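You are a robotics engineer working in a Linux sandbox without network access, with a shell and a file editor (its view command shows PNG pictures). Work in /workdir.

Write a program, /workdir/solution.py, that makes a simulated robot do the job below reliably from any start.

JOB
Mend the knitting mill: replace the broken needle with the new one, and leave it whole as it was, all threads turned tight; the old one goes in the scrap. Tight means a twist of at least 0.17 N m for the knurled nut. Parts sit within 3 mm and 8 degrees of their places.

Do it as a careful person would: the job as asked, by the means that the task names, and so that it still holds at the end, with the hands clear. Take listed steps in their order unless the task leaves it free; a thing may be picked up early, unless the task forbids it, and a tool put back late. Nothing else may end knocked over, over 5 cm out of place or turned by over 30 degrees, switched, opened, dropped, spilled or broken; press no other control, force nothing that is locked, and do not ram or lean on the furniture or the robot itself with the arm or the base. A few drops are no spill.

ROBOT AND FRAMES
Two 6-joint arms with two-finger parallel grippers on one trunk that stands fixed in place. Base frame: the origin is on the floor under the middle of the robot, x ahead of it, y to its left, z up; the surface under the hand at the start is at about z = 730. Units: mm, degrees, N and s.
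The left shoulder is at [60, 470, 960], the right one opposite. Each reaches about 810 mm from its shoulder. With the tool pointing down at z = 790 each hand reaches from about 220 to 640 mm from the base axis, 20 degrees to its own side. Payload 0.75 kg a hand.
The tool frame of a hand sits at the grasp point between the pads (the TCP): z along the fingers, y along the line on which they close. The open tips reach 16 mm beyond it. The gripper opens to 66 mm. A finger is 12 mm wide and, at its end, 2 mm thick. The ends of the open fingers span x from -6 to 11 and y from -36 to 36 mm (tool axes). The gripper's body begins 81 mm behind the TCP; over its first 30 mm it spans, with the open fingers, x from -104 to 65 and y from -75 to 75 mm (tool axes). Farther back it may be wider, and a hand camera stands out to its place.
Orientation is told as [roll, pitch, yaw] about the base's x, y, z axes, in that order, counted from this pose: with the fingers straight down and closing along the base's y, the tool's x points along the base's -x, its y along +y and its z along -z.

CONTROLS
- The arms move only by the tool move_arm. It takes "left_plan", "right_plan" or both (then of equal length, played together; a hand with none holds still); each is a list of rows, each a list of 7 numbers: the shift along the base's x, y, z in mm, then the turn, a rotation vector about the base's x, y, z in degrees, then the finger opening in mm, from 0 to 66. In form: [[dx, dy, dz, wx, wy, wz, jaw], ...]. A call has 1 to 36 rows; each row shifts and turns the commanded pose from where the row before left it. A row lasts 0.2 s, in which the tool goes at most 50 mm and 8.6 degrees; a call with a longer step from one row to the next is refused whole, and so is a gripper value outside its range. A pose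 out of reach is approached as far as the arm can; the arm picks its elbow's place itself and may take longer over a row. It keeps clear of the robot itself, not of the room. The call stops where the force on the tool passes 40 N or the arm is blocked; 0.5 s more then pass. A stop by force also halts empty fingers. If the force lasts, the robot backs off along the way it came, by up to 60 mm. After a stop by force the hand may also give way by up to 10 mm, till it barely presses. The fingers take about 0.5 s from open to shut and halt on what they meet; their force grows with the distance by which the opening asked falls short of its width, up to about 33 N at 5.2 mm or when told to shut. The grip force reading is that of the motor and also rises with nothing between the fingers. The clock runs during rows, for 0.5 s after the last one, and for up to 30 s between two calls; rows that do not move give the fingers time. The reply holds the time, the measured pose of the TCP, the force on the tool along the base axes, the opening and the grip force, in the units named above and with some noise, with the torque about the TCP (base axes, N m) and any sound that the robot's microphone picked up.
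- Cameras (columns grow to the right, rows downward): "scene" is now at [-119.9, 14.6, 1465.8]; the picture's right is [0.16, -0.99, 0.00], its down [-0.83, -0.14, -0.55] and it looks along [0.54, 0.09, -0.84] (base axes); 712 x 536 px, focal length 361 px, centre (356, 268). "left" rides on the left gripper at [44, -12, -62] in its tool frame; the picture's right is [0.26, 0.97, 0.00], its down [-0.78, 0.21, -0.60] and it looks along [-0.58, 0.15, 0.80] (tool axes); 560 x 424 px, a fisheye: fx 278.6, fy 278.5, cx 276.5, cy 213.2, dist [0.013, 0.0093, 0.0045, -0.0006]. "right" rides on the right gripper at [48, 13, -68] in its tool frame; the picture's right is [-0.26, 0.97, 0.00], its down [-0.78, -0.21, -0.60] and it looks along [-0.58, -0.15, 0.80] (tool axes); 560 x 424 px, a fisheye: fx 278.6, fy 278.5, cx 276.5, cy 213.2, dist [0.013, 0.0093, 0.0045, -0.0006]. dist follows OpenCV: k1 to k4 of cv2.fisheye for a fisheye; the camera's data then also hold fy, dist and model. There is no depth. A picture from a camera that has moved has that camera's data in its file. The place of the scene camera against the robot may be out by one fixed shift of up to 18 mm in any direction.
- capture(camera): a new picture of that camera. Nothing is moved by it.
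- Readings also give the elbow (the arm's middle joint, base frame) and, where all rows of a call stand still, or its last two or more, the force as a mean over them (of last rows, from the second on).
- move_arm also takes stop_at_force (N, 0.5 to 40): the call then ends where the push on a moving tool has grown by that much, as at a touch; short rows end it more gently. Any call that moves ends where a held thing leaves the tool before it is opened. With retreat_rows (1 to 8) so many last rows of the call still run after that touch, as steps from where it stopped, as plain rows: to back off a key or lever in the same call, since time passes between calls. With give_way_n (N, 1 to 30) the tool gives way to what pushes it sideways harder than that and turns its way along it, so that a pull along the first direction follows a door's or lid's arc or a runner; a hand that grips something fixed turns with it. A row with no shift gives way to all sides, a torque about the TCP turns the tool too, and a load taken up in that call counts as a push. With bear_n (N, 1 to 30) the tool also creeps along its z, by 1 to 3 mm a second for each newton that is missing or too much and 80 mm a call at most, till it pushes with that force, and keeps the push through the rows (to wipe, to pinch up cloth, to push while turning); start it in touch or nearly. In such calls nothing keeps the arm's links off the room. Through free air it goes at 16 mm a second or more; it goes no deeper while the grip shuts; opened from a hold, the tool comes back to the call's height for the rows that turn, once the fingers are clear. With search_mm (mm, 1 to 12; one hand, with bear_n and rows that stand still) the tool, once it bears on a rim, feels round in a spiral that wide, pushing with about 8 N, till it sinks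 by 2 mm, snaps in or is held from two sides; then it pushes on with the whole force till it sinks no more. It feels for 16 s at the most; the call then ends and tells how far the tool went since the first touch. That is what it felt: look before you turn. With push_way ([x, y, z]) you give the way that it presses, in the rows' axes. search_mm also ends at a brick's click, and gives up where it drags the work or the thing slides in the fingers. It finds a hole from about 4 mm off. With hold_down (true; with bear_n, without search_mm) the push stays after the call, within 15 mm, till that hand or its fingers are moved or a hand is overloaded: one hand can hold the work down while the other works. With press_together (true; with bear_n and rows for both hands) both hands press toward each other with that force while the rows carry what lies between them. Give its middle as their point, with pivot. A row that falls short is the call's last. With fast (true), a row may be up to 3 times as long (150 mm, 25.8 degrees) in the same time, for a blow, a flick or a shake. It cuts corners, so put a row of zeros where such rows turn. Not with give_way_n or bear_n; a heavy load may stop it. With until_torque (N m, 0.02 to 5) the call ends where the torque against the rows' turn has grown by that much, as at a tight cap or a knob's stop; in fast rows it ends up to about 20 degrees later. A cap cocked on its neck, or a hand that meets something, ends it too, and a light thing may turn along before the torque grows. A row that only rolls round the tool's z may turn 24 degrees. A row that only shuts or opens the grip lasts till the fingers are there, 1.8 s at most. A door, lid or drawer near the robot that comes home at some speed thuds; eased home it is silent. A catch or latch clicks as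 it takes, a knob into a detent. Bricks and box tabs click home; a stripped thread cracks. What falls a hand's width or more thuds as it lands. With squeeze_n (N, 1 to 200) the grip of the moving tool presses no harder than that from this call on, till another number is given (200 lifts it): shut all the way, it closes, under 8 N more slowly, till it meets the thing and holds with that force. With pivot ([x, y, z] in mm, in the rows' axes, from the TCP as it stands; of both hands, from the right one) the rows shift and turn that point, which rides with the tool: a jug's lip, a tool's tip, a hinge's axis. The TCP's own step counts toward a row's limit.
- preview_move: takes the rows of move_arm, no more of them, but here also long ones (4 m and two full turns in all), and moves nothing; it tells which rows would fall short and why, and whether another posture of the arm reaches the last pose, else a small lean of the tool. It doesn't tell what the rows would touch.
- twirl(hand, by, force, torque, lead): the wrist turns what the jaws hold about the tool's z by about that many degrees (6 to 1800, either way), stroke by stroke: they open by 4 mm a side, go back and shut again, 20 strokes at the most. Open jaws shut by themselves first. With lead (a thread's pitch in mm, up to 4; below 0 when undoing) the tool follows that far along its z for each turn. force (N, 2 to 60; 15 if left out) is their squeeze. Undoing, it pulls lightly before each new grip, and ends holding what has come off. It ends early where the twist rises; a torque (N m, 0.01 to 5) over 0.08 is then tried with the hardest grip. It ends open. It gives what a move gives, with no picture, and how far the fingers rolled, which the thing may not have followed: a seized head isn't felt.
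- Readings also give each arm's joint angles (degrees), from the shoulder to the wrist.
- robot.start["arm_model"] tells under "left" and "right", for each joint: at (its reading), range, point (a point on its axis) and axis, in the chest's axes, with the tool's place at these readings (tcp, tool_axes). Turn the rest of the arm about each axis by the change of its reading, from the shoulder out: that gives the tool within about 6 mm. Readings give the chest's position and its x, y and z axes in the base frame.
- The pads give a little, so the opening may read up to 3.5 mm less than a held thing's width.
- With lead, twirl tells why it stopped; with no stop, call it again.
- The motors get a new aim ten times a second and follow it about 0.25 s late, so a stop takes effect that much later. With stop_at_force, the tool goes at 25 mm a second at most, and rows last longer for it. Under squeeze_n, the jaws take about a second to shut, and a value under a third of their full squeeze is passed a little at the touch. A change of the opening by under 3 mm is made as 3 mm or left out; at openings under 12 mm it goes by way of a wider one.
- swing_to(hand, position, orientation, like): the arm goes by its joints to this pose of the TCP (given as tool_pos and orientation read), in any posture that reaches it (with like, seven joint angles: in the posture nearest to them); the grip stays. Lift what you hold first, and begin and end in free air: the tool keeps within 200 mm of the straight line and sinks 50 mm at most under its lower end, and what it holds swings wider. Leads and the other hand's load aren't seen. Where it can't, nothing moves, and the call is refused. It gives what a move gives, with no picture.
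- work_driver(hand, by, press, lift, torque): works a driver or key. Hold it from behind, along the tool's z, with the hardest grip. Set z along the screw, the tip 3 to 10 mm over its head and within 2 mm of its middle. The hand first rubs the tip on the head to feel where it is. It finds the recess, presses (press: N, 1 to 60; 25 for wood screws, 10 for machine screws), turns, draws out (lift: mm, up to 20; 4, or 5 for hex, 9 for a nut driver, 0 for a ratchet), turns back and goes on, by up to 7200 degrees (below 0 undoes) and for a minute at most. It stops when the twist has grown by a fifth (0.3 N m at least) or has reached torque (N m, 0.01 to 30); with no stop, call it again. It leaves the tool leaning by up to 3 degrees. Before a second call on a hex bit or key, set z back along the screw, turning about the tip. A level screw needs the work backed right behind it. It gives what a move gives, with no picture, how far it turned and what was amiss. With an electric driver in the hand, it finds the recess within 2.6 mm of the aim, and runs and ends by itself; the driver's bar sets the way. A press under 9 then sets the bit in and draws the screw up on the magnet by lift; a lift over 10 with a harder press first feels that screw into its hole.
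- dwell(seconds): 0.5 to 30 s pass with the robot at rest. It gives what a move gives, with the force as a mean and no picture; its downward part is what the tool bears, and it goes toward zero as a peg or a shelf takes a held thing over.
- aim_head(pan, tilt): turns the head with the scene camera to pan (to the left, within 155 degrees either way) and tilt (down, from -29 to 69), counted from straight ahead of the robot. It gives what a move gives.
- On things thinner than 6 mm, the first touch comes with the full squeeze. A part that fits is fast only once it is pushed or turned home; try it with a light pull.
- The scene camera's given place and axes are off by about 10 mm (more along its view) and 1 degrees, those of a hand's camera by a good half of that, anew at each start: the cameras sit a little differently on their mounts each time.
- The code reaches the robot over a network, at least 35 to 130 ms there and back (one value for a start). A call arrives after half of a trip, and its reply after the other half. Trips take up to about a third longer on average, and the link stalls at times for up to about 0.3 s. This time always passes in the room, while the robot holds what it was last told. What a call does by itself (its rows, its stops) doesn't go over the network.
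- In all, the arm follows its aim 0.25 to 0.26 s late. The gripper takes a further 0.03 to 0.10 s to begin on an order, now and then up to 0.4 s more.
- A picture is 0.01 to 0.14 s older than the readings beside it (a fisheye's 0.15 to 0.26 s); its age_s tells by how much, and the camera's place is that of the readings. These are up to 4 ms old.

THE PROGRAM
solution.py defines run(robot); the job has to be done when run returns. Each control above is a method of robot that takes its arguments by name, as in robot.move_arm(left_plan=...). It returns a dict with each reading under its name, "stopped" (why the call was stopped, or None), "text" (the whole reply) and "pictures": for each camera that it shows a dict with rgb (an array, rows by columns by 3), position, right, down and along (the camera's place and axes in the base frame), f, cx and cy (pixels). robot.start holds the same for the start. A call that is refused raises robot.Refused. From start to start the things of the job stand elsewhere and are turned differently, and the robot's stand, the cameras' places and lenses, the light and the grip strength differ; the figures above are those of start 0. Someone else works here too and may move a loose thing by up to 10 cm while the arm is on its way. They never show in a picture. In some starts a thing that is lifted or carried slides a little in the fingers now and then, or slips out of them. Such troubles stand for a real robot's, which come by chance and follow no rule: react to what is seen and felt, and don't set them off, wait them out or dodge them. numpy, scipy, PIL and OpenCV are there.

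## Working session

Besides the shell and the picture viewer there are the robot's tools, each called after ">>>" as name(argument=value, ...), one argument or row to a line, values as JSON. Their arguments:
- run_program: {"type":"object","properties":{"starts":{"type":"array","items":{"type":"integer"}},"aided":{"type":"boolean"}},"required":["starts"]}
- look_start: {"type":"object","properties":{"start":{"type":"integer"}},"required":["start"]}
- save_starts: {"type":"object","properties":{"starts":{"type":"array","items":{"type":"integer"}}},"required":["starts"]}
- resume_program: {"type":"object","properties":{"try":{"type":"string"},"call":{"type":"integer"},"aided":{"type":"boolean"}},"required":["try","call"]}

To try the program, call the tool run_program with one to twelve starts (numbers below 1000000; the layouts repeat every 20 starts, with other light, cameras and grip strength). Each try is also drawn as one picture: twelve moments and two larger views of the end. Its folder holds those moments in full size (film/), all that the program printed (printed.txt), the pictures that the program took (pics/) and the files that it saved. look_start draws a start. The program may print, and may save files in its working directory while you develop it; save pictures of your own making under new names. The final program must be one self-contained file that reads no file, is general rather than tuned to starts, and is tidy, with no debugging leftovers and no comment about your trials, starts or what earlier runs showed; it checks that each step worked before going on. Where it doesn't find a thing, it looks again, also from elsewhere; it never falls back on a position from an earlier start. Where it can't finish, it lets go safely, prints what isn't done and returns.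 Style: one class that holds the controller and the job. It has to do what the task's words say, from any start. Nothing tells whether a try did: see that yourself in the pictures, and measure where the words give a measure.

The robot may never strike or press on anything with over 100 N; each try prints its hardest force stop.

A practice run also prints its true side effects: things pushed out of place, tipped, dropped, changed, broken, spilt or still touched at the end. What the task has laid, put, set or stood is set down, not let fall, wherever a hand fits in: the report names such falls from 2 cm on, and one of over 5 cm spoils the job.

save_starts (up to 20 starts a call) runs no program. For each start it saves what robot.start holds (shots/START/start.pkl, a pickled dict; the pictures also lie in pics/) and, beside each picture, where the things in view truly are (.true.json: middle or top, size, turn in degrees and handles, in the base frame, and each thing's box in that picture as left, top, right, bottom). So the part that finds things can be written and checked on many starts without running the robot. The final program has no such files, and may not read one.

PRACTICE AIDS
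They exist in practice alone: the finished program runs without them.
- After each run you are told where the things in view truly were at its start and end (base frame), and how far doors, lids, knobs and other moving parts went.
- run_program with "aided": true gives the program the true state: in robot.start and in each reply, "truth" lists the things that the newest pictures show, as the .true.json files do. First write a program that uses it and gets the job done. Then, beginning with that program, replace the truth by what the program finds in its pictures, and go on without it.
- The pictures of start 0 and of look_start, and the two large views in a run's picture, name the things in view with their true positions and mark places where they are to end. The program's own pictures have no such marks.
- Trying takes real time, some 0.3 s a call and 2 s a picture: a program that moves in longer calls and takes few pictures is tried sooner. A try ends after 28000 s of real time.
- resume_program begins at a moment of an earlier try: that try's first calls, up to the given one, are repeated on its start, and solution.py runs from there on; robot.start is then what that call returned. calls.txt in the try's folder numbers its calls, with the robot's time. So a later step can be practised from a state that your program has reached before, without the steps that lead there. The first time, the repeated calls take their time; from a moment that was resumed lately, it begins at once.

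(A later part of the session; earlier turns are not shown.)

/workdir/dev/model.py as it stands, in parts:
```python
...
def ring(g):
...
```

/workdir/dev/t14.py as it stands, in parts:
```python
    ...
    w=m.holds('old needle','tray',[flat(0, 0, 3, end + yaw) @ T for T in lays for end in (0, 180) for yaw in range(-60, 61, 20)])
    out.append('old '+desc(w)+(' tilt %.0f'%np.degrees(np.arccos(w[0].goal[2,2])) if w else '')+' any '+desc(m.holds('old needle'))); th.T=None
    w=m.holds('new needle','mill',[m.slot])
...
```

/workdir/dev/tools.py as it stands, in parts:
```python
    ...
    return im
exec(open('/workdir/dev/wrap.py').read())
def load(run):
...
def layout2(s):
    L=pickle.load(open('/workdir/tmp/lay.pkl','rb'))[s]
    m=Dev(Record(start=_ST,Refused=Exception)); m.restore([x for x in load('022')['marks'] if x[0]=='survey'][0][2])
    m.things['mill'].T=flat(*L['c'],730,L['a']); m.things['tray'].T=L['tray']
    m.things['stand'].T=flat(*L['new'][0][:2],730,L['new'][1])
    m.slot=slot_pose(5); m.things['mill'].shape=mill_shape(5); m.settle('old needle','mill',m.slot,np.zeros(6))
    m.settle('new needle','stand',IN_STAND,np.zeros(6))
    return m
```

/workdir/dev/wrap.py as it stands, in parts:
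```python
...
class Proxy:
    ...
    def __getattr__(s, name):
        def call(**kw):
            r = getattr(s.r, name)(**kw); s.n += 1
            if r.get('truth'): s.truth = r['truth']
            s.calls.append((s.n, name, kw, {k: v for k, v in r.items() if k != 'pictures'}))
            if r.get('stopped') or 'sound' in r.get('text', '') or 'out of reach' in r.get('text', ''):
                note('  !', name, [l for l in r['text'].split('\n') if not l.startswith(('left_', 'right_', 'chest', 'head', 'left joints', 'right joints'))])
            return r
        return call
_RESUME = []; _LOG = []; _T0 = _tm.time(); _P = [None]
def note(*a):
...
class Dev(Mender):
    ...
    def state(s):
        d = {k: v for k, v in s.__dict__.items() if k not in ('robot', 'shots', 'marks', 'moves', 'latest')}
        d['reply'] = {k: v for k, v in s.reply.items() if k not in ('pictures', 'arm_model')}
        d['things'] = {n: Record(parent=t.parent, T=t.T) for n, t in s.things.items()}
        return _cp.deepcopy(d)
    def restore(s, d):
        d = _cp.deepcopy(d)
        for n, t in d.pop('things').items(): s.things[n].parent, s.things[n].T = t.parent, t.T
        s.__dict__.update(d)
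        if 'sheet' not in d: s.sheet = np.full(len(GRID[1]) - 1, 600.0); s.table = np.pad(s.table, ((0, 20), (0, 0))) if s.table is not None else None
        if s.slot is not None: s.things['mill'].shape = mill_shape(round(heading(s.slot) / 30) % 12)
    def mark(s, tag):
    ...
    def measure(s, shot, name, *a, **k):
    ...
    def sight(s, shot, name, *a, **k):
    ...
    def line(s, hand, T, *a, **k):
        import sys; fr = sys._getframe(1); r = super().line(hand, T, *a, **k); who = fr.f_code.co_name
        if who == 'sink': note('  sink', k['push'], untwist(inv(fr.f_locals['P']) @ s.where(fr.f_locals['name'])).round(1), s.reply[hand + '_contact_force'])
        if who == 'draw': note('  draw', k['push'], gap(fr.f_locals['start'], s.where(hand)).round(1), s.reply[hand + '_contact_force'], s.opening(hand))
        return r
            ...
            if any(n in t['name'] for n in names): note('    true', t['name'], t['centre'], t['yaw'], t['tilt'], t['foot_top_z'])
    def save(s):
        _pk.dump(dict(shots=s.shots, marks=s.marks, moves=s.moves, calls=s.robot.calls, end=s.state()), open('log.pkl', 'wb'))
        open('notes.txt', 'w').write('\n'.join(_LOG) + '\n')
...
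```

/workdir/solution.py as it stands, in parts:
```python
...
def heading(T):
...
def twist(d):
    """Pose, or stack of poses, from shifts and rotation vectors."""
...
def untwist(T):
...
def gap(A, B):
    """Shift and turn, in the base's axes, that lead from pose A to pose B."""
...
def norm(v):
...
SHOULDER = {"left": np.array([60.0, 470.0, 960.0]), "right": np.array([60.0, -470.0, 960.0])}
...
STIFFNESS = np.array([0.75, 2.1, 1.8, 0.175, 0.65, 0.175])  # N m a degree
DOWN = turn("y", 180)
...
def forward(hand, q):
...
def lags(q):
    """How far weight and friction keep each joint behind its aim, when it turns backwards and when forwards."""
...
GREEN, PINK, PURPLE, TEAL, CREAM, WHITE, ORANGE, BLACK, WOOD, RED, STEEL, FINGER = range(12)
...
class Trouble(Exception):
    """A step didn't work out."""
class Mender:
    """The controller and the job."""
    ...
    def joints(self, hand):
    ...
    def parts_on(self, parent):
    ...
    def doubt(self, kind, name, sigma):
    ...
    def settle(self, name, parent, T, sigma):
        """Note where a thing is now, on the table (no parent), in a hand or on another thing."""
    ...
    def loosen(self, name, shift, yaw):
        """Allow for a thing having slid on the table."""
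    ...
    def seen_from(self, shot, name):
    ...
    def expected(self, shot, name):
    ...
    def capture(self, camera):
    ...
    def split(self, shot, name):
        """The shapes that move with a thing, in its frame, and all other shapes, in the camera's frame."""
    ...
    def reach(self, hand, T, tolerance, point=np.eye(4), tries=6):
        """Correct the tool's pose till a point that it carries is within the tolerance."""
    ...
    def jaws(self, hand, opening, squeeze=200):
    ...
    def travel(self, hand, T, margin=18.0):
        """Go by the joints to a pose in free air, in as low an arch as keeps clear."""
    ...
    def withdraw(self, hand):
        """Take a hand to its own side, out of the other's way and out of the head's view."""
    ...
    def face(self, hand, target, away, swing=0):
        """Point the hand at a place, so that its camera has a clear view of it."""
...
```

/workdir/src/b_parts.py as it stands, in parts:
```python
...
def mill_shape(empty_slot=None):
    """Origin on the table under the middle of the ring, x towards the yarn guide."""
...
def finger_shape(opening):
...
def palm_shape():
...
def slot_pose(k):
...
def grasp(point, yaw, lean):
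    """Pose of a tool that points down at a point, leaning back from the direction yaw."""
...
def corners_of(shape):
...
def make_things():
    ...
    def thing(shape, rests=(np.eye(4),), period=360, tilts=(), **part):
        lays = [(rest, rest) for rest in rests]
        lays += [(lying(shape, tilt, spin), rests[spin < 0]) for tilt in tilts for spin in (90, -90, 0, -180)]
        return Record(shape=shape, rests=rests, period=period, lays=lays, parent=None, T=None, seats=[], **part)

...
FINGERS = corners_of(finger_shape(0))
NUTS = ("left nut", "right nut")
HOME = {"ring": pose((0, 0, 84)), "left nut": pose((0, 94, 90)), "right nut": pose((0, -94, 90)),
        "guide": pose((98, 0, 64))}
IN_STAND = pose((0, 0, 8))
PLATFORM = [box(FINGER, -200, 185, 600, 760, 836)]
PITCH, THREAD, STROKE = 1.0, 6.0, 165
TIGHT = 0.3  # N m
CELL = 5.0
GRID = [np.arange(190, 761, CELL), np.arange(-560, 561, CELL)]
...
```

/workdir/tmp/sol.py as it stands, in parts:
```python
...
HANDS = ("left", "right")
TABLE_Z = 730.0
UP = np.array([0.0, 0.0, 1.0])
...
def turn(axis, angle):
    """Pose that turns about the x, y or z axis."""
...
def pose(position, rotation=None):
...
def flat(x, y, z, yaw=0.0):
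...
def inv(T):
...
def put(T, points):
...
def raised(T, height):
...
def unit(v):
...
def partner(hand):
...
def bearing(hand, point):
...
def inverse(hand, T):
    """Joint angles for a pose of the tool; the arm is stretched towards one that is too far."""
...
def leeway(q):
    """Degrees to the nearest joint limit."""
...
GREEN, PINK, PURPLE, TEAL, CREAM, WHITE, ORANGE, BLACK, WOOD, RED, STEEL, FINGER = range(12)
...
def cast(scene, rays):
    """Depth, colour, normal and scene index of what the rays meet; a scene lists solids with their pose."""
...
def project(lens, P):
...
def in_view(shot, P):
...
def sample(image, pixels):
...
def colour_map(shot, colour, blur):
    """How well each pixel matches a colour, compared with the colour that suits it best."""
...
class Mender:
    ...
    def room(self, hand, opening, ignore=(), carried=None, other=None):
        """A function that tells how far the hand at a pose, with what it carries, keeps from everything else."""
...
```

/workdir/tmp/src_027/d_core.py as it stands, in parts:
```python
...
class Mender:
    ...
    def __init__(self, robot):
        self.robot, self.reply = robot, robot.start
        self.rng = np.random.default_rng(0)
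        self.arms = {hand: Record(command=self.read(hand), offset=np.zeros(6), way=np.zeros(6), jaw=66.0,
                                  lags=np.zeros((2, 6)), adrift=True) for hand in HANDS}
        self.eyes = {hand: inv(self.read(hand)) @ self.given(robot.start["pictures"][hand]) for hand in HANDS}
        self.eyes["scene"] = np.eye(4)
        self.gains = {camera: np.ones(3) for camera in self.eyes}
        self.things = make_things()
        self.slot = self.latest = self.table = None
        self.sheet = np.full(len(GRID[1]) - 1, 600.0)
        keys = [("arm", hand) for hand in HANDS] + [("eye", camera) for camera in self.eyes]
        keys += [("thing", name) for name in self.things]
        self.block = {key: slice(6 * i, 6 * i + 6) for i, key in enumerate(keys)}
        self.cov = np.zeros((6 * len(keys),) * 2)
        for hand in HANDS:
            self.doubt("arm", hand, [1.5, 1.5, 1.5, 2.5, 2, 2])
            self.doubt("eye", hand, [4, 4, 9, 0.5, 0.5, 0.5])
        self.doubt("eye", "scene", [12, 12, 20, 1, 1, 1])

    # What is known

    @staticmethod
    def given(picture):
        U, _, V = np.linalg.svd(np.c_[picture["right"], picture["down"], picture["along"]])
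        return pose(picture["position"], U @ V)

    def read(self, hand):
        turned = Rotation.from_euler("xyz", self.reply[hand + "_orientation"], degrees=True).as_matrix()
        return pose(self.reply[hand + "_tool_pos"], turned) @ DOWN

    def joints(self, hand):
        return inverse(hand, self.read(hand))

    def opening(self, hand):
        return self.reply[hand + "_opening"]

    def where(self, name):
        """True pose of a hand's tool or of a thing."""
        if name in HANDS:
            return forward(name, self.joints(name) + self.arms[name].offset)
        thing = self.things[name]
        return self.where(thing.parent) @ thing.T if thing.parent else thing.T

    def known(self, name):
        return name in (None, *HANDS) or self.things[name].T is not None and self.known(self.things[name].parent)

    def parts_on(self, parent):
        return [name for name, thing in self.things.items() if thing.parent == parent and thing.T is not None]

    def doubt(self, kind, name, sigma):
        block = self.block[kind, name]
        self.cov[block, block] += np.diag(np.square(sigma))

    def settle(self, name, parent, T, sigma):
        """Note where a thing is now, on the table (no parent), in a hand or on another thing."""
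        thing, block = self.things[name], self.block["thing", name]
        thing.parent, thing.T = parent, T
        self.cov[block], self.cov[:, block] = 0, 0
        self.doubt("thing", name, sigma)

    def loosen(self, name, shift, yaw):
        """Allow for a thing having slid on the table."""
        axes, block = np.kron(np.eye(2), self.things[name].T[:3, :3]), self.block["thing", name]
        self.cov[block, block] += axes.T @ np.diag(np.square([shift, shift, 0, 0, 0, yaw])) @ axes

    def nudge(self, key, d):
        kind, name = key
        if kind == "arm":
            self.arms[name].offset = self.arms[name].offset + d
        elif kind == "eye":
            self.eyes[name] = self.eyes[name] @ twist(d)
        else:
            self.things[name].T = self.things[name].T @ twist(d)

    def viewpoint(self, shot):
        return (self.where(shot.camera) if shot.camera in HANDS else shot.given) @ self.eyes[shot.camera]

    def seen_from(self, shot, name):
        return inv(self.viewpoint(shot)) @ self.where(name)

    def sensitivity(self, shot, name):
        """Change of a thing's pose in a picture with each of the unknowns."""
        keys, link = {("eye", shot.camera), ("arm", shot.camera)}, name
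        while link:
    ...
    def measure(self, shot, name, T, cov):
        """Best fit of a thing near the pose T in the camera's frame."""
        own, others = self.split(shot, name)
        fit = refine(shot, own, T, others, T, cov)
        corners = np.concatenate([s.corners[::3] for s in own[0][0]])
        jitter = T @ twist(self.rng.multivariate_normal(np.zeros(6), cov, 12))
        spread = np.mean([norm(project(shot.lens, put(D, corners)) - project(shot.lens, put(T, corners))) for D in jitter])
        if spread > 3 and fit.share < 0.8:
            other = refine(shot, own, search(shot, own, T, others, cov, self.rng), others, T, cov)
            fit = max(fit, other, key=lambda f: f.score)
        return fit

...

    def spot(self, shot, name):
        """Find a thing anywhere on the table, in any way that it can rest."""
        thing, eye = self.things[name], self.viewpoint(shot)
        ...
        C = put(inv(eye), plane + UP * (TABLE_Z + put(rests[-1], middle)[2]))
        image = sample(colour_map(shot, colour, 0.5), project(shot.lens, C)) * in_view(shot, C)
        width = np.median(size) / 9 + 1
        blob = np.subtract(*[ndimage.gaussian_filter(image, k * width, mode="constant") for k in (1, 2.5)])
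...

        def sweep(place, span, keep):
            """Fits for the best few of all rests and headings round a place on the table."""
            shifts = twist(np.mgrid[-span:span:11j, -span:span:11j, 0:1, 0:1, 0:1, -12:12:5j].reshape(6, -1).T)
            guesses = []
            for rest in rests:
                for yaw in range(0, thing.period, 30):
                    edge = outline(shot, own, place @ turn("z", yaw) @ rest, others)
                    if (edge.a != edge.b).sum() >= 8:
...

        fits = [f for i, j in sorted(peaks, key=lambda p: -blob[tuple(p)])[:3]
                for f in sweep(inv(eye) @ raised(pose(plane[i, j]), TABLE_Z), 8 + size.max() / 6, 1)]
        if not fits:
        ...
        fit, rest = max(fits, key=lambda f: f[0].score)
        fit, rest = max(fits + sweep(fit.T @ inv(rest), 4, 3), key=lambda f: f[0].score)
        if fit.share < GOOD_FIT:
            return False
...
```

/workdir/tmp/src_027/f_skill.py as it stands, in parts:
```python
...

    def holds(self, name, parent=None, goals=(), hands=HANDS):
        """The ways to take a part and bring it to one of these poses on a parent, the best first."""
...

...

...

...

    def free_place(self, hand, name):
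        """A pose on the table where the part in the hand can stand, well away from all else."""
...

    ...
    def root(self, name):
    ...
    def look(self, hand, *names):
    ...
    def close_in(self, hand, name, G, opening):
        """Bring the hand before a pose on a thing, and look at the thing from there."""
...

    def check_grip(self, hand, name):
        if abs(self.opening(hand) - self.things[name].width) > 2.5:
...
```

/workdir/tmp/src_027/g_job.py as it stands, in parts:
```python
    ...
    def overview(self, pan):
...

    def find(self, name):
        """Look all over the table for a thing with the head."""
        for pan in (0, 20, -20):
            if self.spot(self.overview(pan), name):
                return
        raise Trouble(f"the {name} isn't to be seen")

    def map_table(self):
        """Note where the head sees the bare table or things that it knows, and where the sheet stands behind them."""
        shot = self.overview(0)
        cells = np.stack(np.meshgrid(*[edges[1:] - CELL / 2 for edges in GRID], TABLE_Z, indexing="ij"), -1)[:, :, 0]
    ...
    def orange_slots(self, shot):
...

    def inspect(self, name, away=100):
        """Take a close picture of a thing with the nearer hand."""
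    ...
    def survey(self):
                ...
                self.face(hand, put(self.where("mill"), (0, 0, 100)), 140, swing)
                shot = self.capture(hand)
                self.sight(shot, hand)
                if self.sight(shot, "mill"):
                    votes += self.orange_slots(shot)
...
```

```bash
cd /workdir && python - <<'E'
p='src/d_core.py'; s=open(p).read()
old=s[s.index('        image = sample(colour_map(shot, colour, 0.5), project(shot.lens, C)) * in_view(shot, C)\n'):s.index('        width = np.median(size)')]
s=s.replace(old,'''        hidden = cast(others + [(PLATFORM, inv(eye))], unit(C.reshape(-1, 3)))[1].reshape(C.shape[:2]) != GREEN
        hidden |= plane[..., 0] > np.interp(plane[..., 1], GRID[1][1:], self.sheet)
        image = sample(colour_map(shot, colour, 0.5), project(shot.lens, C))
        image *= in_view(shot, C) & ~ndimage.binary_dilation(hidden)
''')
s=s.replace('''            for rest in rests:
                for yaw in range(0, thing.period, 30):
''','''            for rest in rests:
                for yaw in headings or range(0, thing.period if abs(rest[2, 2]) > 0.9 else 360, 30):
''')
s=s.replace('''    def spot(self, shot, name):''','''    def spot(self, shot, name, headings=()):''')
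s=s.replace('''        fit, rest = max(fits + sweep(fit.T @ inv(rest), 4, 3), key=lambda f: f[0].score)
''','''        fit, rest = max(fits + sweep(put(eye @ fit.T @ inv(rest), (0, 0, 0)), 4, 3), key=lambda f: f[0].score)
''')
s=s.replace('''                for f in sweep(inv(eye) @ raised(pose(plane[i, j]), TABLE_Z), 8 + size.max() / 6, 1)]''','''                for f in sweep(plane[i, j] + UP * TABLE_Z, 8 + size.max() / 6, 1)]''')
s=s.replace('''        def sweep(place, span, keep):
            """Fits for the best few of all rests and headings round a place on the table."""
''','''        def sweep(point, span, keep):
            """Fits for the best few of all rests and headings round a point of the table."""
            place = inv(eye) @ pose(point)
''')
s=s.replace('''        self.sheet = np.full(len(GRID[1]) - 1, 600.0)
''','''        self.sheet = np.full(len(GRID[1]) - 1, 600.0)
''')
s=s.replace('''        corners = np.concatenate([s.corners[::3] for s in own[0][0]])''','''        corners = corners_of(own[0][0])[::3]''')
open(p,'w').write(s)

p='src/f_skill.py'; s=open(p).read()
i=s.index('    def holds('); j=s.index('    def free_place(')
s=s[:i]+'''    @staticmethod
    def ease(hand, T, lift):
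        """How comfortably a hand takes a pose and rises from it, or minus infinity if it can't."""
        if put(T, FINGERS)[:, 2].min() < TABLE_Z:
            return -np.inf
        q = inverse(hand, T)
        least = min(leeway(q), leeway(inverse(hand, raised(T, lift))), 24)
        return least - 25 * T[2, 2] - abs(q[5]) / 30 if least > 3 else -np.inf

    def holds(self, name, parent=None, goals=(), count=4):
        """Some ways to take a part and bring it to one of these poses on a parent, the best first."""
        thing, ways, found = self.things[name], [], []
        start, base = self.where(name), self.where(parent) if parent else np.eye(4)
        for hand in [thing.parent] if thing.parent in HANDS else HANDS:
            clearance = self.room(hand, thing.opening, (name, partner(hand)), {})
            for G in [inv(thing.T)] if thing.parent == hand else thing.grasps + thing.spare * (start[2, 2] < 0.9):
                first = [] if thing.parent == hand else [start @ G]
                merit = min((self.ease(hand, T, thing.clear + 25) for T in first), default=99)
                for goal in (goals or [None]) if merit > -np.inf else ():
                    last = [] if goal is None else [base @ goal @ G]
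                    flatness = 0 if goal is None else 40 * (1 - abs(goal[2, 2]))
                    least = min([merit] + [self.ease(hand, T, thing.clear + 25) for T in last])
                    ways.append((least + flatness, hand, G, goal, first + last, clearance))
        for merit, hand, G, goal, tools, clearance in sorted(ways, key=lambda way: -way[0]):
            if merit == -np.inf or sum(way.merit >= merit + 20 for way in found) >= count:
                break
            space = min(clearance(T @ pose((0, 0, -back))) for T in tools for back in (0, 15))
            if space > 0.5:
                found.append(Record(merit=merit + 4 * min(space, 5), hand=hand, G=G, goal=goal))
        return sorted(found, key=lambda way: -way.merit)

    def presses(self, hand, point):
        """Poses in which a hand's shut fingers bear on a point of the mill, the best first."""
        clearance, point, found = self.room(hand, 0, [partner(hand)]), put(self.where("mill"), point), []
        for swing, lean, roll in product((-30, 0, 30), (5, 20, 35, 50, 65), (-40, 0, 40)):
            T = grasp(point, bearing(hand, point) + swing, lean) @ turn("z", roll) @ pose((-3.5, 0, -16))
            T = raised(T, point[2] - put(T, FINGERS)[:, 2].min())
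            if self.ease(hand, T, 40) > -np.inf and clearance(raised(T, 8)) > 5.5:
                found.append((self.ease(hand, T, 40), T))
        return [T for _, T in sorted(found, key=lambda way: -way[0])]

    def with_helper(self, ways):
        """The way to pull the guide that leaves the other hand the best place to hold the mill down, and that place."""
        body, found = finger_shape(28) + palm_shape(), []
        points = {hand: [(abs(angle), T) for angle in (-30, -45, -60, 65, -75, 78, -105, 105)
                         for T in self.presses(partner(hand), put(turn("z", angle), (69, 0, 90)))] for hand in HANDS}
        for way in ways:
            tool = self.where("guide") @ way.G
            clearance = self.room(partner(way.hand), 0, [*self.things, way.hand],
                                  other=[(body, T) for T in (tool, raised(tool, 40), tool @ pose((0, 0, -45)))])
            angle, T = next(((a, T) for a, T in points[way.hand] if clearance(T) > 16), (999, None))
            found.append((way.merit - angle / 4, way, None if T is None else inv(self.where("mill")) @ T))
        return max(found, key=lambda choice: choice[0])[1:]

'''+s[j:]
open(p,'w').write(s)
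E
cat > dev/t13.py <<'E'
import sys; sys.path.insert(0,'dev')
from tools import *
def desc(w):
    if not w: return 'NONE'
    w=w[0]; G=w.G; return '%s %.0f %s%.0f'%(w.hand[0],w.merit,'x' if abs(G[0,1])>.5 else 'y',np.degrees(np.arccos(-G[2,2])))
for s in range(20):
    m=layout2(s); out=[]; t0=time.time()
    w=m.holds('guide','mill',[HOME['guide']@turn('z',a) for a in (90,-90)],12)
    way,P=m.with_helper(w); out.append('guide '+desc([way])); 
    out.append('helper %.0f lean %.0f ease %.0f'%(np.degrees(np.arctan2(*put(P,(3,0,16))[1::-1])),np.degrees(np.arccos(-P[2,2])),leeway(inverse(partner(way.hand),m.where('mill')@P))) if P is not None else 'NOHELP')
    out.append('press '+str([(h[0],round(np.degrees(np.arccos(-T[2,2]))),round(leeway(inverse(h,T)))) for h in HANDS for T in m.presses(h,put(HOME['guide'],(0,0,62)))[:1]]))
    m.things['guide'].T=way.goal
    for n in NUTS: m.things[n].T=None
    m.things['ring'].T=None
    th=m.things['old needle']
    w=m.holds('old needle','tray',[flat(0, 0, 3, end + yaw) @ T for T,_ in th.lays for end in (0, 180) for yaw in range(-60, 61, 20)])
    out.append('old '+desc(w)+(' tilt %.0f'%np.degrees(np.arccos(w[0].goal[2,2])) if w else '')); th.T=None
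    out.append('new '+desc(m.holds('new needle','mill',[m.slot])))
    print(s,' | '.join(out),round(time.time()-t0))
E
python dev/t13.py
```

```text
Traceback (most recent call last):
  File "/workdir/dev/t13.py", line 8, in <module>
    w=m.holds('guide','mill',[HOME['guide']@turn('z',a) for a in (90,-90)],12)
  File "/workdir/tmp/sol.py", line 947, in holds
    for G in [inv(thing.T)] if thing.parent == hand else thing.grasps + thing.spare * (start[2, 2] < 0.9):
                                                                        ~~~~~~~~~~~~^~~~~~~~~~~~~~~~~~~~~
TypeError: can't multiply sequence by non-int of type 'numpy.bool'
```

```bash
cd /workdir && sed -i 's/thing.grasps + thing.spare \* (start\[2, 2\] < 0.9)/thing.grasps if start[2, 2] > 0.9 else thing.spare/' src/f_skill.py && python dev/t13.py
```

```text
0 guide l 63 y32 | helper -30 lean 65 ease 30 | press [('l', 20, 29), ('r', 20, 26)] | old l 79 y24 tilt 62 | new r 48 x0 4
1 guide l 60 y24 | helper -30 lean 65 ease 27 | press [('l', 20, 29), ('r', 20, 21)] | old l 78 y24 tilt 62 | new r 49 x16 4
2 guide l 61 y24 | helper -60 lean 35 ease 18 | press [('l', 20, 33), ('r', 5, 27)] | old l 72 x16 tilt 62 | new r 64 x8 4
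3 guide l 61 y8 | helper -45 lean 50 ease 23 | press [('l', 5, 25), ('r', 20, 29)] | old l 79 y24 tilt 62 | new r 53 x8 4
4 guide r 67 y0 | helper 65 lean 65 ease 22 | press [('l', 35, 15), ('r', 5, 35)] | old l 55 x24 tilt 62 | new r 62 y24 4
5 guide r 66 y8 | helper 105 lean 20 ease 25 | press [('l', 35, 25), ('r', 5, 25)] | old l 82 y32 tilt 62 | new r 58 y24 4
6 guide r 56 y32 | helper 65 lean 65 ease 29 | press [('l', 35, 25), ('r', 20, 23)] | old l 84 y32 tilt 62 | new r 62 y24 3
7 guide r 65 y24 | helper 65 lean 65 ease 26 | press [('l', 35, 18), ('r', 20, 31)] | old l 84 y32 tilt 62 | new r 62 y24 3
8 guide l 59 y8 | helper -45 lean 50 ease 22 | press [('l', 5, 25), ('r', 35, 24)] | old l 83 y32 tilt 62 | new r 64 x0 4
9 guide l 48 y24 | helper -60 lean 50 ease 23 | press [('l', 20, 21), ('r', 35, 24)] | old l 84 y32 tilt 62 | new r 59 y24 3
10 guide l 48 y32 | helper -45 lean 65 ease 29 | press [('l', 35, 25), ('r', 35, 24)] | old l 82 y24 tilt 62 | new r 52 x8 4
11 guide r 61 y24 | helper 65 lean 65 ease 28 | press [('l', 20, 31), ('r', 20, 29)] | old l 83 y32 tilt 62 | new r 62 y24 4
12 guide l 66 y16 | helper -45 lean 65 ease 29 | press [('l', 5, 24), ('r', 35, 25)] | old l 82 y24 tilt 62 | new r 54 x8 4
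13 guide l 66 y16 | helper -30 lean 65 ease 24 | press [('l', 5, 30), ('r', 35, 24)] | old l 80 y24 tilt 62 | new NONE 4
14 guide l 65 y8 | helper -45 lean 50 ease 22 | press [('l', 5, 31), ('r', 35, 24)] | old l 83 y32 tilt 62 | new r 60 y24 4
15 guide r 64 y8 | helper 65 lean 35 ease 10 | press [('l', 35, 21), ('r', 5, 31)] | old l 82 y24 tilt 62 | new r 64 x0 4
16 guide r 66 y16 | helper 65 lean 65 ease 33 | press [('l', 20, 24), ('r', 20, 32)] | old l 84 y32 tilt 62 | new r 64 x0 3
17 guide r 67 y8 | helper 65 lean 50 ease 8 | press [('r', 5, 45)] | old NONE | new r 55 y24 2
18 guide l 63 y8 | helper -45 lean 50 ease 23 | press [('l', 5, 26), ('r', 20, 29)] | old l 81 y24 tilt 62 | new r 51 y8 4
19 guide l 51 y24 | helper -30 lean 65 ease 22 | press [('l', 20, 26), ('r', 35, 21)] | old l 78 y24 tilt 62 | new NONE 3
```

```bash
cd /workdir && grep -h -E "draw|!|grip|mark" runs/023*/notes.txt | cut -c1-200 | head -30; grep -h "sound" -r runs/*/notes.txt | cut -c1-250 | sort | uniq | head
```

```text
 29  107 == mark guide gripped t 70.8
 30  113 draw 0 left [ 0.7 -0.1  3.   0.   0.2  0.1] F [6.7, -13.1, -4.7] o 14.8 32.6 e [ 0.02 -2.89 -0.26  0.21 -0.12 -0.06]
 31  119 draw 2 left [ 0.5 -0.6  6.1  0.4 -0.  -0.2] F [8.8, -18.2, -5.4] o 14.8 33.5 e [ 0.23 -3.49 -0.54  0.77 -0.5  -0.06]
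 32  126 draw 4 left [ 5.1 -4.  29.4 -0.6 -1.8 -0.5] F [0.5, -1.2, -6.5] o 14.8 33.0 e [ 0.24 -3.09 -0.6   0.19 -0.13  0.03]
 38  146 == mark guide out t 87.9
    m.enter(h,'guide',aside); m.mark('guide in')
```

```bash
cd /workdir && python - <<'E'
p='src/f_skill.py'; s=open(p).read()
s=s.replace("found.append((way.merit - angle / 4, way, None if T is None else inv(self.where(\"mill\")) @ T))","found.append((way.merit - angle / 3, way, None if T is None else inv(self.where(\"mill\")) @ T))")
i=s.index('    def check_grip(')
s=s[:i]+'''    def holding(self, hand, name):
        return min(abs(self.opening(hand) - width) for width in self.things[name].widths) < 2.5

    def check_grip(self, hand, name):
        if not self.holding(hand, name):
            raise Trouble(f"the {name} isn't between the fingers")

    def take_over(self, hand, name, G):
        """Note that the fingers have shut on a part, which squares it but for its place between the pads."""
        off = untwist(inv(self.where(name) @ G) @ self.where(hand)) * [1, 0, 1, 0, 1, 0]
        self.loosen(self.root(name), 1, 0.5)
        self.settle(name, hand, inv(G @ twist(off)), [0.5, 0.3, 0.5, 0.6, 0.8, 0.6])

    def grip(self, hand, name, G):
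        self.close_in(hand, name, G, self.things[name].opening)
        T = self.where(name) @ G
        self.reach(hand, T @ pose((0, 0, -30)), 1.3)
        self.line(hand, T, step=8)
        self.reach(hand, T, 1.0, tries=3)
        if put(T, FINGERS)[:, 2].min() < TABLE_Z + 1.2:
            self.line(hand, raised(T, -3), push=0)
        self.jaws(hand, 0)
        self.check_grip(hand, name)

    def touch(self, hand, P):
        """Set the shut fingers on the mill, at a pose in its frame."""
        self.close_in(hand, "mill", raised(P, 25) @ pose((0, 0, 25)), 0)
        self.reach(hand, raised(self.where("mill") @ P, 10), 1.3)
        self.line(hand, raised(self.where("mill") @ P, -2), push=0)
        self.loosen("mill", 1, 0.5)

    def draw(self, hand, depth, most):
        """Pull what the hand holds straight up out of its seat, harder only while it stays put."""
        start, helper, pull, height = self.where(hand), self.where(partner(hand)), 0.0, 0.0
        while height < depth + 4:
            self.line(hand, raised(pose(self.where(hand)[:3, 3], start[:3, :3]), 12 if height > 3.5 else 6), push=-pull)
            before, height = height, gap(start, self.where(hand))[2]
            pull = 0.0 if height - before > 3.5 else pull + 2.0
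            if pull > most or gap(helper, self.where(partner(hand)))[2] > 2.5:
                self.line(hand, start, push=0)
                return False
        return True

    def lift(self, hand, name, G, most=8):
        """Take the gripped part off the place where it is."""
        thing = self.things[name]
        parent, T = thing.parent, thing.T
        self.take_over(hand, name, G)
        if not self.draw(hand, thing.clear if parent else 5, most):
            self.settle(name, parent, T, np.zeros(6))
            return False
        thing.seats = [(parent, T)] if parent else []
        self.line(hand, raised(self.where(hand), 15))
        self.check_grip(hand, name)
        return True

    def fetch(self, name, parent=None, goals=()):
        """Get a part into a hand that can bring it to one of these poses on a parent."""
        ways = self.holds(name, parent, goals)
        if not ways:
            raise Trouble(f"no hand can carry the {name}")
        if self.things[name].parent not in HANDS:
            self.grip(ways[0].hand, name, ways[0].G)
            if not self.lift(ways[0].hand, name, ways[0].G):
                raise Trouble(f"the {name} won't come")
        return ways[0]

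    def sink(self, hand, name, P, height, most, mouth=-99):
        """Lower a part to a height over the pose P, pushing harder only while it stays put.

        Below the mouth of a seat, the part is left to find its own way.
        """
        push, now = 0.0, gap(P, self.where(name))[:3]
        while now[2] > height + 1:
            aim = pose((*(0.7 * now[:2] * (now[2] < mouth - 3)), now[2] - np.clip(now[2] - height, 4, 7)))
            self.line(hand, aim @ P @ inv(self.things[name].T), push=push)
            self.check_grip(hand, name)
            before, now = now, gap(P, self.where(name))[:3]
            push += 2.0 * (before[2] - now[2] < 1.5)
            if push > most:
                return False
        return True

    def enter(self, hand, name, seat):
        """Lead a part into the mouth of its seat on the mill, feeling round it if need be."""
        thing = self.things[name]
        thing.seats.append(("mill", seat))

        def tool(T, height):
            return self.where("mill") @ raised(T, height) @ inv(thing.T)

        self.travel(hand, tool(seat, thing.clear + 16))
        self.look(hand, "mill", name)
        if thing.clear > thing.mouth:
            self.reach(hand, tool(seat, thing.clear + 5), 1.2, thing.T)
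        for attempt in range(10):
            shifted = pose(0.8 * np.sqrt(max(attempt - 1, 0)) * turn("z", 137 * attempt)[:3, 0]) @ seat
            self.line(hand, tool(shifted, thing.mouth + 5))
            self.look(hand, "mill", name)
            self.reach(hand, tool(shifted, thing.mouth + 4), 0.9, thing.T)
            if self.sink(hand, name, self.where("mill") @ shifted, thing.inside, 2, thing.mouth):
                return
        raise Trouble(f"the {name} won't go into its seat")

    def let_go(self, hand, name, parent, T, sigma):
        self.line(hand, self.where(hand), push=0)
        self.jaws(hand, self.things[name].opening)
        self.settle(name, parent, T, sigma)
        self.line(hand, self.where(hand) @ pose((0, 0, -45)), step=10)

    def seat(self, hand, name, seat, most=4):
        """Put the part in the hand into its seat, let go, and see that it sits there."""
        self.enter(hand, name, seat)
        self.sink(hand, name, self.where("mill") @ seat, 1, most, self.things[name].mouth)
        self.let_go(hand, name, "mill", seat, [1, 1, 2, 1, 1, 1])
        self.look(hand, "mill", name)
        off = untwist(inv(seat) @ self.things[name].T)
        if norm(off[:3]) > 3 or norm(off[3:]) > 5:
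            raise Trouble(f"the {name} doesn't sit in its place")
        self.settle(name, "mill", seat, np.zeros(6))

    def set_down(self, hand, name):
        """Stand the part in the hand on a free place of the table."""
        thing, P = self.things[name], self.free_place(hand, name)
        self.travel(hand, raised(P @ inv(thing.T), 25))
        self.look(hand, name)
        self.line(hand, raised(P @ inv(thing.T), 7))
        self.sink(hand, name, P, -2, 0)
        stands = self.where(name)
        self.let_go(hand, name, None, flat(*stands[:2, 3], TABLE_Z, heading(stands)), [1.5, 1.5, 0, 0, 0, 2])
        thing.seats = []
        self.look(hand, name)

    def over_nut(self, name):
        """Bring the open fingers round a nut on its stud, and tell whose they are."""
        ways = self.holds(name)
        if not ways:
            raise Trouble(f"no hand can take the {name}")
        self.close_in(ways[0].hand, name, ways[0].G, self.things[name].opening)
        self.line(ways[0].hand, self.where(name) @ ways[0].G, step=8)
        return ways[0].hand

    def regrip(self, hand, name, wrist, squeeze=200):
        """Open the fingers round a nut, wind the wrist to an angle, centre them on the nut and shut them again."""
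        self.jaws(hand, self.things[name].opening)
        self.roll(hand, wrist)
        self.look(hand, "mill")
        T = forward(hand, np.r_[inverse(hand, self.where(name) @ self.things[name].grasps[0])[:5], wrist])
        if norm(gap(self.where(hand), T)[:2]) > 7:
            raise Trouble("the mill has moved")
        self.reach(hand, T, 1.2, tries=3)
        self.jaws(hand, 0, squeeze)
        self.check_grip(hand, name)

    def nut_height(self, name):
        return self.things[name].T[2, 3] - HOME[name][2, 3]

    def turn_nut(self, hand, name, wrist):
        """Turn the gripped nut till the wrist is at an angle, and note how high that leaves it on its thread."""
        before = self.joints(hand)[5]
        self.roll(hand, wrist)
        height = self.nut_height(name) - PITCH * (self.joints(hand)[5] - before) / 360
        self.things[name].T = raised(HOME[name], np.clip(height, 0, THREAD))
        self.loosen("mill", 1, 0.5)

    def wrist_torque(self, hand):
        """The twist that the wrist puts on a nut, from how far it stays behind its aim."""
        q = self.joints(hand)
        return STIFFNESS[5] * (inverse(hand, self.arms[hand].command) - q - lags(q)[1])[5]

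    def get_clear(self, hand):
        """Back a hand away from the work, with the part that it still holds."""
        for name in self.parts_on(hand):
            if not self.holding(hand, name):
                self.lose(name)
        if self.room(hand, self.opening(hand))(self.where(hand)) < 25:
            if not self.parts_on(hand):
                self.jaws(hand, min(self.opening(hand) + 10, 66))
                self.line(hand, raised(self.where(hand), 5) @ pose((0, 0, -45)), step=10, push=0)
            elif not self.draw(hand, 35, 6):
                name = self.parts_on(hand)[0]
                self.let_go(hand, name, "mill", inv(self.where("mill")) @ self.where(name), [2, 2, 2, 2, 2, 2])
        self.withdraw(hand)

'''
s=s.replace('''        shot = self.capture(hand)
        for name in names:
''','''        for name in self.parts_on(hand):
            self.check_grip(hand, name)
        shot = self.capture(hand)
        for name in names:
''')
open(p,'w').write(s)

p='src/g_job.py'; s=open(p).read()
i=s.index('    def find('); j=s.index('    def map_table(')
s=s[:i]+'''    def find(self, name):
        """Look for a large thing with the head, first where it was, then all over the table."""
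        known = self.known(name)
        headings = list(heading(self.where(name)) + np.arange(-60, 61, 30)) if known and name == "mill" else ()
        for pan in (0, 20, -20):
            if known and self.sight(self.overview(pan), name) or self.spot(self.overview(pan), name, headings):
                return
        raise Trouble(f"the {name} isn't to be seen")

'''+s[j:]
i=s.index('    def inspect(')
s=s[:i]+'''    def middle(self, name):
        return put(self.where(name), corners_of(self.things[name].shape).mean(0))

    def inspect(self, point, away):
        """Take a close picture of a place with the nearer hand."""
        hand = min(HANDS, key=lambda h: norm(point - SHOULDER[h]) + 999 * len(self.parts_on(h)))
        self.withdraw(partner(hand))
        self.arms[hand].jaw = 60.0
        self.face(hand, point, away, 30)
        return self.capture(hand)

    def lose(self, name):
        self.things[name].last = self.middle(name) if self.known(name) else self.things[name].last
        self.things[name].parent = self.things[name].T = None

    def in_tray(self, shot):
        floor = put(self.seen_from(shot, "tray"), np.mgrid[-56:57, -37:38, 6:7].reshape(3, -1).T)
        orange = sample(colour_map(shot, ORANGE, 0.5), project(shot.lens, floor)[None])[0] * in_view(shot, floor)
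        return (orange > 0.6).sum() > 60

    def locate(self, name):
        """Look for a part with the hands: in its seats, round its last place, and then farther and farther off."""
        thing = self.things[name]
        seats = ([(thing.parent, thing.T)] if thing.parent and self.known(name) else []) + thing.seats[:-3:-1]
        self.lose(name)
        for parent, T in seats:
            self.settle(name, parent, T, [1, 1, 4, 2, 2, 2])
            shot = self.inspect(self.middle(name), 70)
            if self.sight(shot, parent) and self.sight(shot, name):
                return
            thing.parent = thing.T = None
        if name == "old needle" and self.in_tray(self.inspect(self.middle("tray"), 90)):
            thing.parent = "tray"
            return
        places = sorted(product((300, 450), range(-360, 361, 180)), key=lambda xy: norm(xy - thing.last[:2]))
        for xy in [thing.last[:2]] + places:
            if self.spot(self.inspect(np.r_[xy, TABLE_Z], 170), name) and self.spot(self.inspect(self.middle(name), 70), name):
                return
            thing.T = None
        raise Trouble(f"the {name} isn't to be found")

    def recover(self, name):
        """Get the hands clear after a mishap, and find out how things stand now."""
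        for hand in sorted(HANDS, key=lambda h: not self.parts_on(h)):
            self.get_clear(hand)
        if self.slot is not None:
            for large in ("mill", "tray", "stand"):
                self.find(large)
            if self.things[name].parent in HANDS:
                self.doubt("thing", name, [3, 3, 3, 5, 5, 5])
            else:
                self.locate(name)

    # The job

    def survey(self, name):
        """Find the things and the broken needle, and learn how the arms and their cameras truly stand."""
        for hand in HANDS:
            self.sight(self.capture(hand), hand)
        for hand in HANDS:
            self.withdraw(hand)
        for part, T in HOME.items():
            self.settle(part, "mill", T, np.zeros(6))
        self.settle("new needle", "stand", IN_STAND, np.zeros(6))
        for large in ("mill", "tray", "stand"):
            self.find(large)
        votes = np.zeros(12)
        for hand in HANDS:
            for swing, opening in ((-35, 24), (45, 50)):
                self.arms[hand].jaw = float(opening)
                self.face(hand, put(self.where("mill"), (0, 0, 100)), 140, swing)
                shot = self.capture(hand)
                self.sight(shot, hand)
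                if self.sight(shot, "mill"):
                    votes += self.orange_slots(shot)
            self.withdraw(hand)
        if votes.max() < 0.5:
            raise Trouble(f"the {name} isn't to be seen")
        self.map_table()
        self.slot = slot_pose(votes.argmax())
        self.things["mill"].shape = mill_shape(votes.argmax())
        self.settle(name, "mill", self.slot, np.zeros(6))

    def turn_guide_aside(self, name):
        """Pull the yarn guide, with the other hand on the mill, and park it in its socket, turned away from the ring."""
        seats = [HOME[name] @ turn("z", a) for a in (90, -90)]
        if self.things[name].parent == "mill" and abs(heading(self.things[name].T)) < 45:
            ways = self.holds(name, "mill", seats, 12)
            if not ways:
                raise Trouble("no hand can take the guide")
            way, P = self.with_helper(ways)
            if P is None:
                raise Trouble("no hand can hold the mill down")
            helper, lever = partner(way.hand), (78 + put(P, (0, 0, 16))[0]) / 176
            self.touch(helper, P)
            self.line(helper, raised(self.where(helper), -2), push=11)
            self.grip(way.hand, name, way.G)
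            for push in (11, 20, 29):
                if push > 11:
                    self.line(helper, raised(self.where(helper), -2), push=push)
                if self.lift(way.hand, name, way.G, 5 + push * lever):
                    break
            else:
                raise Trouble("the guide won't come")
            self.line(helper, raised(self.where(helper), 30), push=0)
            self.arms[helper].jaw = 30.0
            self.withdraw(helper)
        way = self.fetch(name, "mill", seats)
        self.seat(way.hand, name, way.goal, 2)

    def undo_nut(self, name):
        thing = self.things[name]
        if thing.parent == "mill":
            hand = self.over_nut(name)
            for _ in range(12):
                self.regrip(hand, name, STROKE)
                self.turn_nut(hand, name, -STROKE)
                if self.nut_height(name) > THREAD - 0.1:
                    G = flat(0, 0, 0, heading(inv(self.where(name)) @ self.where(hand) @ DOWN)) @ thing.grasps[0]
                    if self.lift(hand, name, G, 2):
                        break
            else:
                raise Trouble(f"the {name} won't come off")
        if thing.parent in HANDS:
            self.set_down(thing.parent, name)

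    def take_ring_off(self, name):
        if self.things[name].parent:
            self.set_down(self.fetch(name).hand, name)

    def scrap_needle(self, name):
        """Lower the broken needle into the tray, as flat as the hand allows, and let go."""
        thing = self.things[name]
        if thing.parent == "tray":
            return
        way = self.fetch(name, "tray", [flat(0, 0, 3, end + yaw) @ T for T, _ in thing.lays
                                        for end in (0, 180) for yaw in range(-60, 61, 20)])
        hand = way.hand
        self.travel(hand, raised(self.where("tray") @ way.goal @ inv(thing.T), 50))
        self.look(hand, "tray", name)
        P = self.where("tray") @ way.goal
        self.line(hand, raised(P @ inv(thing.T), 8))
        self.sink(hand, name, P, -2, 0)
        self.let_go(hand, name, "tray", way.goal, np.zeros(6))
        self.lose(name)
        if not self.in_tray(self.capture(hand)):
            raise Trouble(f"the {name} isn't in the tray")
        thing.parent = "tray"

    def fit_needle(self, name):
        thing = self.things[name]
        if thing.parent == "stand":
            shot, fits = self.inspect(self.middle(name), 80), []
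            for yaw in (0, 180):
                thing.T = IN_STAND @ turn("z", yaw)
                fits.append((self.measure(shot, "stand", *self.expected(shot, "stand")).share, yaw))
            thing.T = IN_STAND @ turn("z", max(fits)[1])
            if not self.sight(shot, "stand"):
                raise Trouble("the stand isn't where it was")
        self.seat(self.fetch(name, "mill", [self.slot]).hand, name, self.slot)

    def fit_ring(self, name):
        way = self.fetch(name, "mill", [HOME[name], HOME[name] @ turn("z", 180)])
        self.seat(way.hand, name, way.goal)

    def do_up_nut(self, name):
        """Run a nut down with a light grip, which slips once it is home, and then turn it tight."""
        if self.things[name].parent == "mill":
            hand = self.over_nut(name)
        else:
            way = self.fetch(name, "mill", [HOME[name] @ turn("z", a) for a in range(0, 360, 30)])
            hand = way.hand
            self.enter(hand, name, way.goal)
            self.settle(name, "mill", raised(HOME[name], THREAD), np.zeros(6))
            self.turn_nut(hand, name, STROKE)
        for _ in range(10):
            self.regrip(hand, name, -STROKE, 8)
            self.turn_nut(hand, name, STROKE)
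            if self.wrist_torque(hand) > SNUG and self.nut_height(name) < 2:
                break
        self.regrip(hand, name, 0)
        for _ in range(12):
            lack = TIGHT - self.wrist_torque(hand)
            if lack < 0:
                break
            self.roll(hand, inverse(hand, self.arms[hand].command)[5] + 0.3 + lack / STIFFNESS[5])
        self.let_go(hand, name, "mill", HOME[name], [0.3, 0.3, 3, 0.5, 0.5, 0])
        self.look(hand, "mill", name)
        if lack > 0.08 or self.nut_height(name) > 2:
            raise Trouble(f"the {name} isn't tight")
        self.settle(name, "mill", HOME[name], np.zeros(6))

    def fit_guide(self, name):
        self.seat(self.fetch(name, "mill", [HOME[name]]).hand, name, HOME[name], 2)

    def press_guide(self, name):
        """Press the yarn guide home with the fingertips."""
        top = put(HOME[name], (0, 0, 62))
        ways = [(self.ease(hand, T, 40), hand, T) for hand in HANDS for T in self.presses(hand, top)[:1]]
        if not ways:
            raise Trouble("no hand can press the guide")
        _, hand, T = max(ways, key=lambda way: way[0])
        self.touch(hand, inv(self.where("mill")) @ T)
        for push in (8, 14, 20, 25, 30):
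            self.line(hand, raised(self.where(hand), -2), push=push)
            if "click" in self.reply["text"]:
                break
        self.line(hand, raised(self.where(hand), 40), push=0)
        self.arms[hand].jaw = 40.0
        self.line(hand, raised(self.where(hand), 10))
        self.doubt("thing", name, [0.5, 0.5, 2, 0.5, 0.5, 0.5])
        self.look(hand, "mill", name)
        if norm(gap(HOME[name], self.things[name].T)[:3]) > 2:
            raise Trouble("the guide isn't home")

    def attempt(self, step, name):
        """Do a step, and after a mishap look again and try once more."""
        for tries in range(5):
            try:
                if tries:
                    self.recover(name)
                step(name)
                return True
            except (Trouble, self.robot.Refused) as trouble:
                print(f"{step.__name__}: {trouble}")
        return False

    def leave(self, hand):
        """Set down what a hand still holds, and take it away."""
        self.get_clear(hand)
        for name in self.parts_on(hand):
            self.set_down(hand, name)
        self.withdraw(hand)

    def work(self):
        steps = [(self.survey, "old needle"), (self.turn_guide_aside, "guide"), *[(self.undo_nut, nut) for nut in NUTS],
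                 (self.take_ring_off, "ring"), (self.scrap_needle, "old needle"), (self.fit_needle, "new needle"),
                 (self.fit_ring, "ring"), *[(self.do_up_nut, nut) for nut in NUTS], (self.fit_guide, "guide"),
                 (self.press_guide, "guide")]
        while steps and self.attempt(*steps[0]):
            steps.pop(0)
        for hand in HANDS:
            try:
                self.leave(hand)
            except (Trouble, self.robot.Refused) as trouble:
                print(f"leave: {trouble}")
        for step, name in steps:
            print(f"Not done: {step.__name__.replace('_', ' ')} ({name})")
        if not steps:
            print("The mill is mended.")


def run(robot):
    Mender(robot).work()
'''
open(p,'w').write(s)
p='src/b_parts.py'; s=open(p).read()
s=s.replace("TIGHT = 0.3  # N m","SNUG, TIGHT = 0.07, 0.32  # N m").replace("parent=None, T=None, seats=[], **part)","parent=None, T=None, seats=[], last=None, **part)")
open(p,'w').write(s)

p='dev/wrap.py'; s=open(p).read()
s=s.replace("d['things'] = {n: Record(parent=t.parent, T=t.T) for n, t in s.things.items()}","d['things'] = {n: Record(parent=t.parent, T=t.T, seats=t.seats, last=t.last) for n, t in s.things.items()}")
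s=s.replace("s.things[n].parent, s.things[n].T = t.parent, t.T","s.things[n].__dict__.update(t.__dict__)")
s=s.replace("    def save(s):","""    def attempt(s, step, name):
        if _SKIP and (step.__name__ + ' ' + name) in _SKIP: return True
        def wrapped(n):
            try: step(n)
            except Exception as e:
                note('TROUBLE', repr(e), [f.name for f in _tb.extract_tb(e.__traceback__)][1:]); s.mark('trouble'); raise
        wrapped.__name__ = step.__name__
        r = super().attempt(wrapped, name); s.mark(step.__name__ + ' ' + name); s.save(); return r
    def recover(s, name):
        try: super().recover(name)
        except Exception as e:
            note('RECOVER TROUBLE', repr(e), [f.name for f in _tb.extract_tb(e.__traceback__)][1:]); raise
        s.mark('recovered')
    def roll(s, hand, angle, **k):
        r = super().roll(hand, angle, **k)
        if s.arms[hand].jaw == 0: note('  roll', round(angle, 1), 'q', s.joints(hand)[5].round(1), 'torque', round(s.wrist_torque(hand), 2), s.reply[hand + '_moment'], s.opening(hand), s.reply[hand + '_finger_force'], 'at', (inv(s.where('mill')) @ s.where(hand))[:3, 3].round(1))
        return r
    def save(s):""")
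s=s.replace("        if who == 'draw':","        if who in ('press_guide', 'turn_guide_aside', 'touch') and k.get('push') is not None: note('  press', hand, k['push'], put(inv(s.where('mill')) @ s.where(hand), (3.5, 0, 16)).round(1), s.reply[hand + '_contact_force'])\n        if who == 'draw':")
s=s.replace("_RESUME = []; ","_RESUME = []; _SKIP = []; ")
s=s.replace("if r.get('stopped') or 'sound' in r.get('text', '') or 'out of reach' in r.get('text', ''):","if r.get('stopped') or any(w in r.get('text', '') for w in ('sound', 'click', 'thud', 'heard', 'out of reach')):")
open(p,'w').write(s)
E
cat > dev/build.py <<'E'
# build.py script [run mark [k]]
import sys,glob,pickle,base64,zlib,ast
src=''.join(open(f).read() for f in sorted(glob.glob('/workdir/src/[a-z]_*.py')))+open('/workdir/dev/wrap.py').read()+open(sys.argv[1]).read()
if len(sys.argv)>2:
    f=sorted(glob.glob(f'/workdir/runs/{sys.argv[2]}*/log.pkl'))[0]
    log=pickle.load(open(f,'rb')); ms=[x for x in log['marks'] if x[0]==sys.argv[3] or str(x[1])==sys.argv[3]]
    tag,n,st=ms[int(sys.argv[4]) if len(sys.argv)>4 else 0]
    src+='\n_RESUME[:]=[%d,%r]\n'%(n,base64.b64encode(zlib.compress(pickle.dumps(st))).decode())
    src+='_SKIP[:]=%r\n'%([x[0] for x in log['marks'] if x[1]<=n]+log.get('skip',[]))
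    print('resume',f.split('/')[-2],'call',n)
ast.parse(src); open('/workdir/solution.py','w').write(src)
E
sed -i "s/calls=s.robot.calls, end=s.state())/calls=s.robot.calls, end=s.state(), skip=list(_SKIP))/" dev/wrap.py
echo 'def script(m): m.work()' > dev/full.py
python dev/build.py dev/full.py && python -m pyflakes solution.py 2>&1 | head; grep -n "def free_place" -A22 src/f_skill.py | head -5; python dev/t13.py | cut -c1-60
```

```text
python3.13: No module named pyflakes
57:    def free_place(self, hand, name):
58-        """A pose on the table where the part in the hand can stand, well away from all else."""
59-        thing, now, found = self.things[name], self.where(name), []
60-        own, G = skin(thing.shape)[::5] * [1, 1, 0], inv(thing.T)
61-        others = np.concatenate([put(self.where(n), skin(t.shape)[::5]) for n, t in self.things.items()
0 guide l 63 y32 | helper -30 lean 65 ease 30 | press [('l',
1 guide l 60 y24 | helper -30 lean 65 ease 27 | press [('l',
2 guide l 61 y24 | helper -60 lean 35 ease 18 | press [('l',
3 guide l 61 y8 | helper -45 lean 50 ease 23 | press [('l', 
4 guide r 67 y0 | helper 65 lean 65 ease 22 | press [('l', 3
5 guide r 66 y8 | helper 105 lean 20 ease 25 | press [('l', 
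6 guide r 56 y32 | helper 65 lean 65 ease 29 | press [('l', 
7 guide r 65 y24 | helper 65 lean 65 ease 26 | press [('l', 
8 guide l 59 y8 | helper -45 lean 50 ease 22 | press [('l', 
9 guide l 48 y24 | helper -60 lean 50 ease 23 | press [('l',
10 guide l 48 y32 | helper -45 lean 65 ease 29 | press [('l'
11 guide r 61 y24 | helper 65 lean 65 ease 28 | press [('l',
12 guide l 66 y16 | helper -45 lean 65 ease 29 | press [('l'
13 guide l 66 y16 | helper -30 lean 65 ease 24 | press [('l'
14 guide l 65 y8 | helper -45 lean 50 ease 22 | press [('l',
15 guide r 64 y8 | helper 65 lean 35 ease 10 | press [('l', 
16 guide r 66 y16 | helper 65 lean 65 ease 33 | press [('l',
17 guide r 67 y8 | helper 65 lean 50 ease 8 | press [('r', 5
18 guide l 63 y8 | helper -45 lean 50 ease 23 | press [('l',
19 guide l 51 y24 | helper -30 lean 65 ease 22 | press [('l'
```

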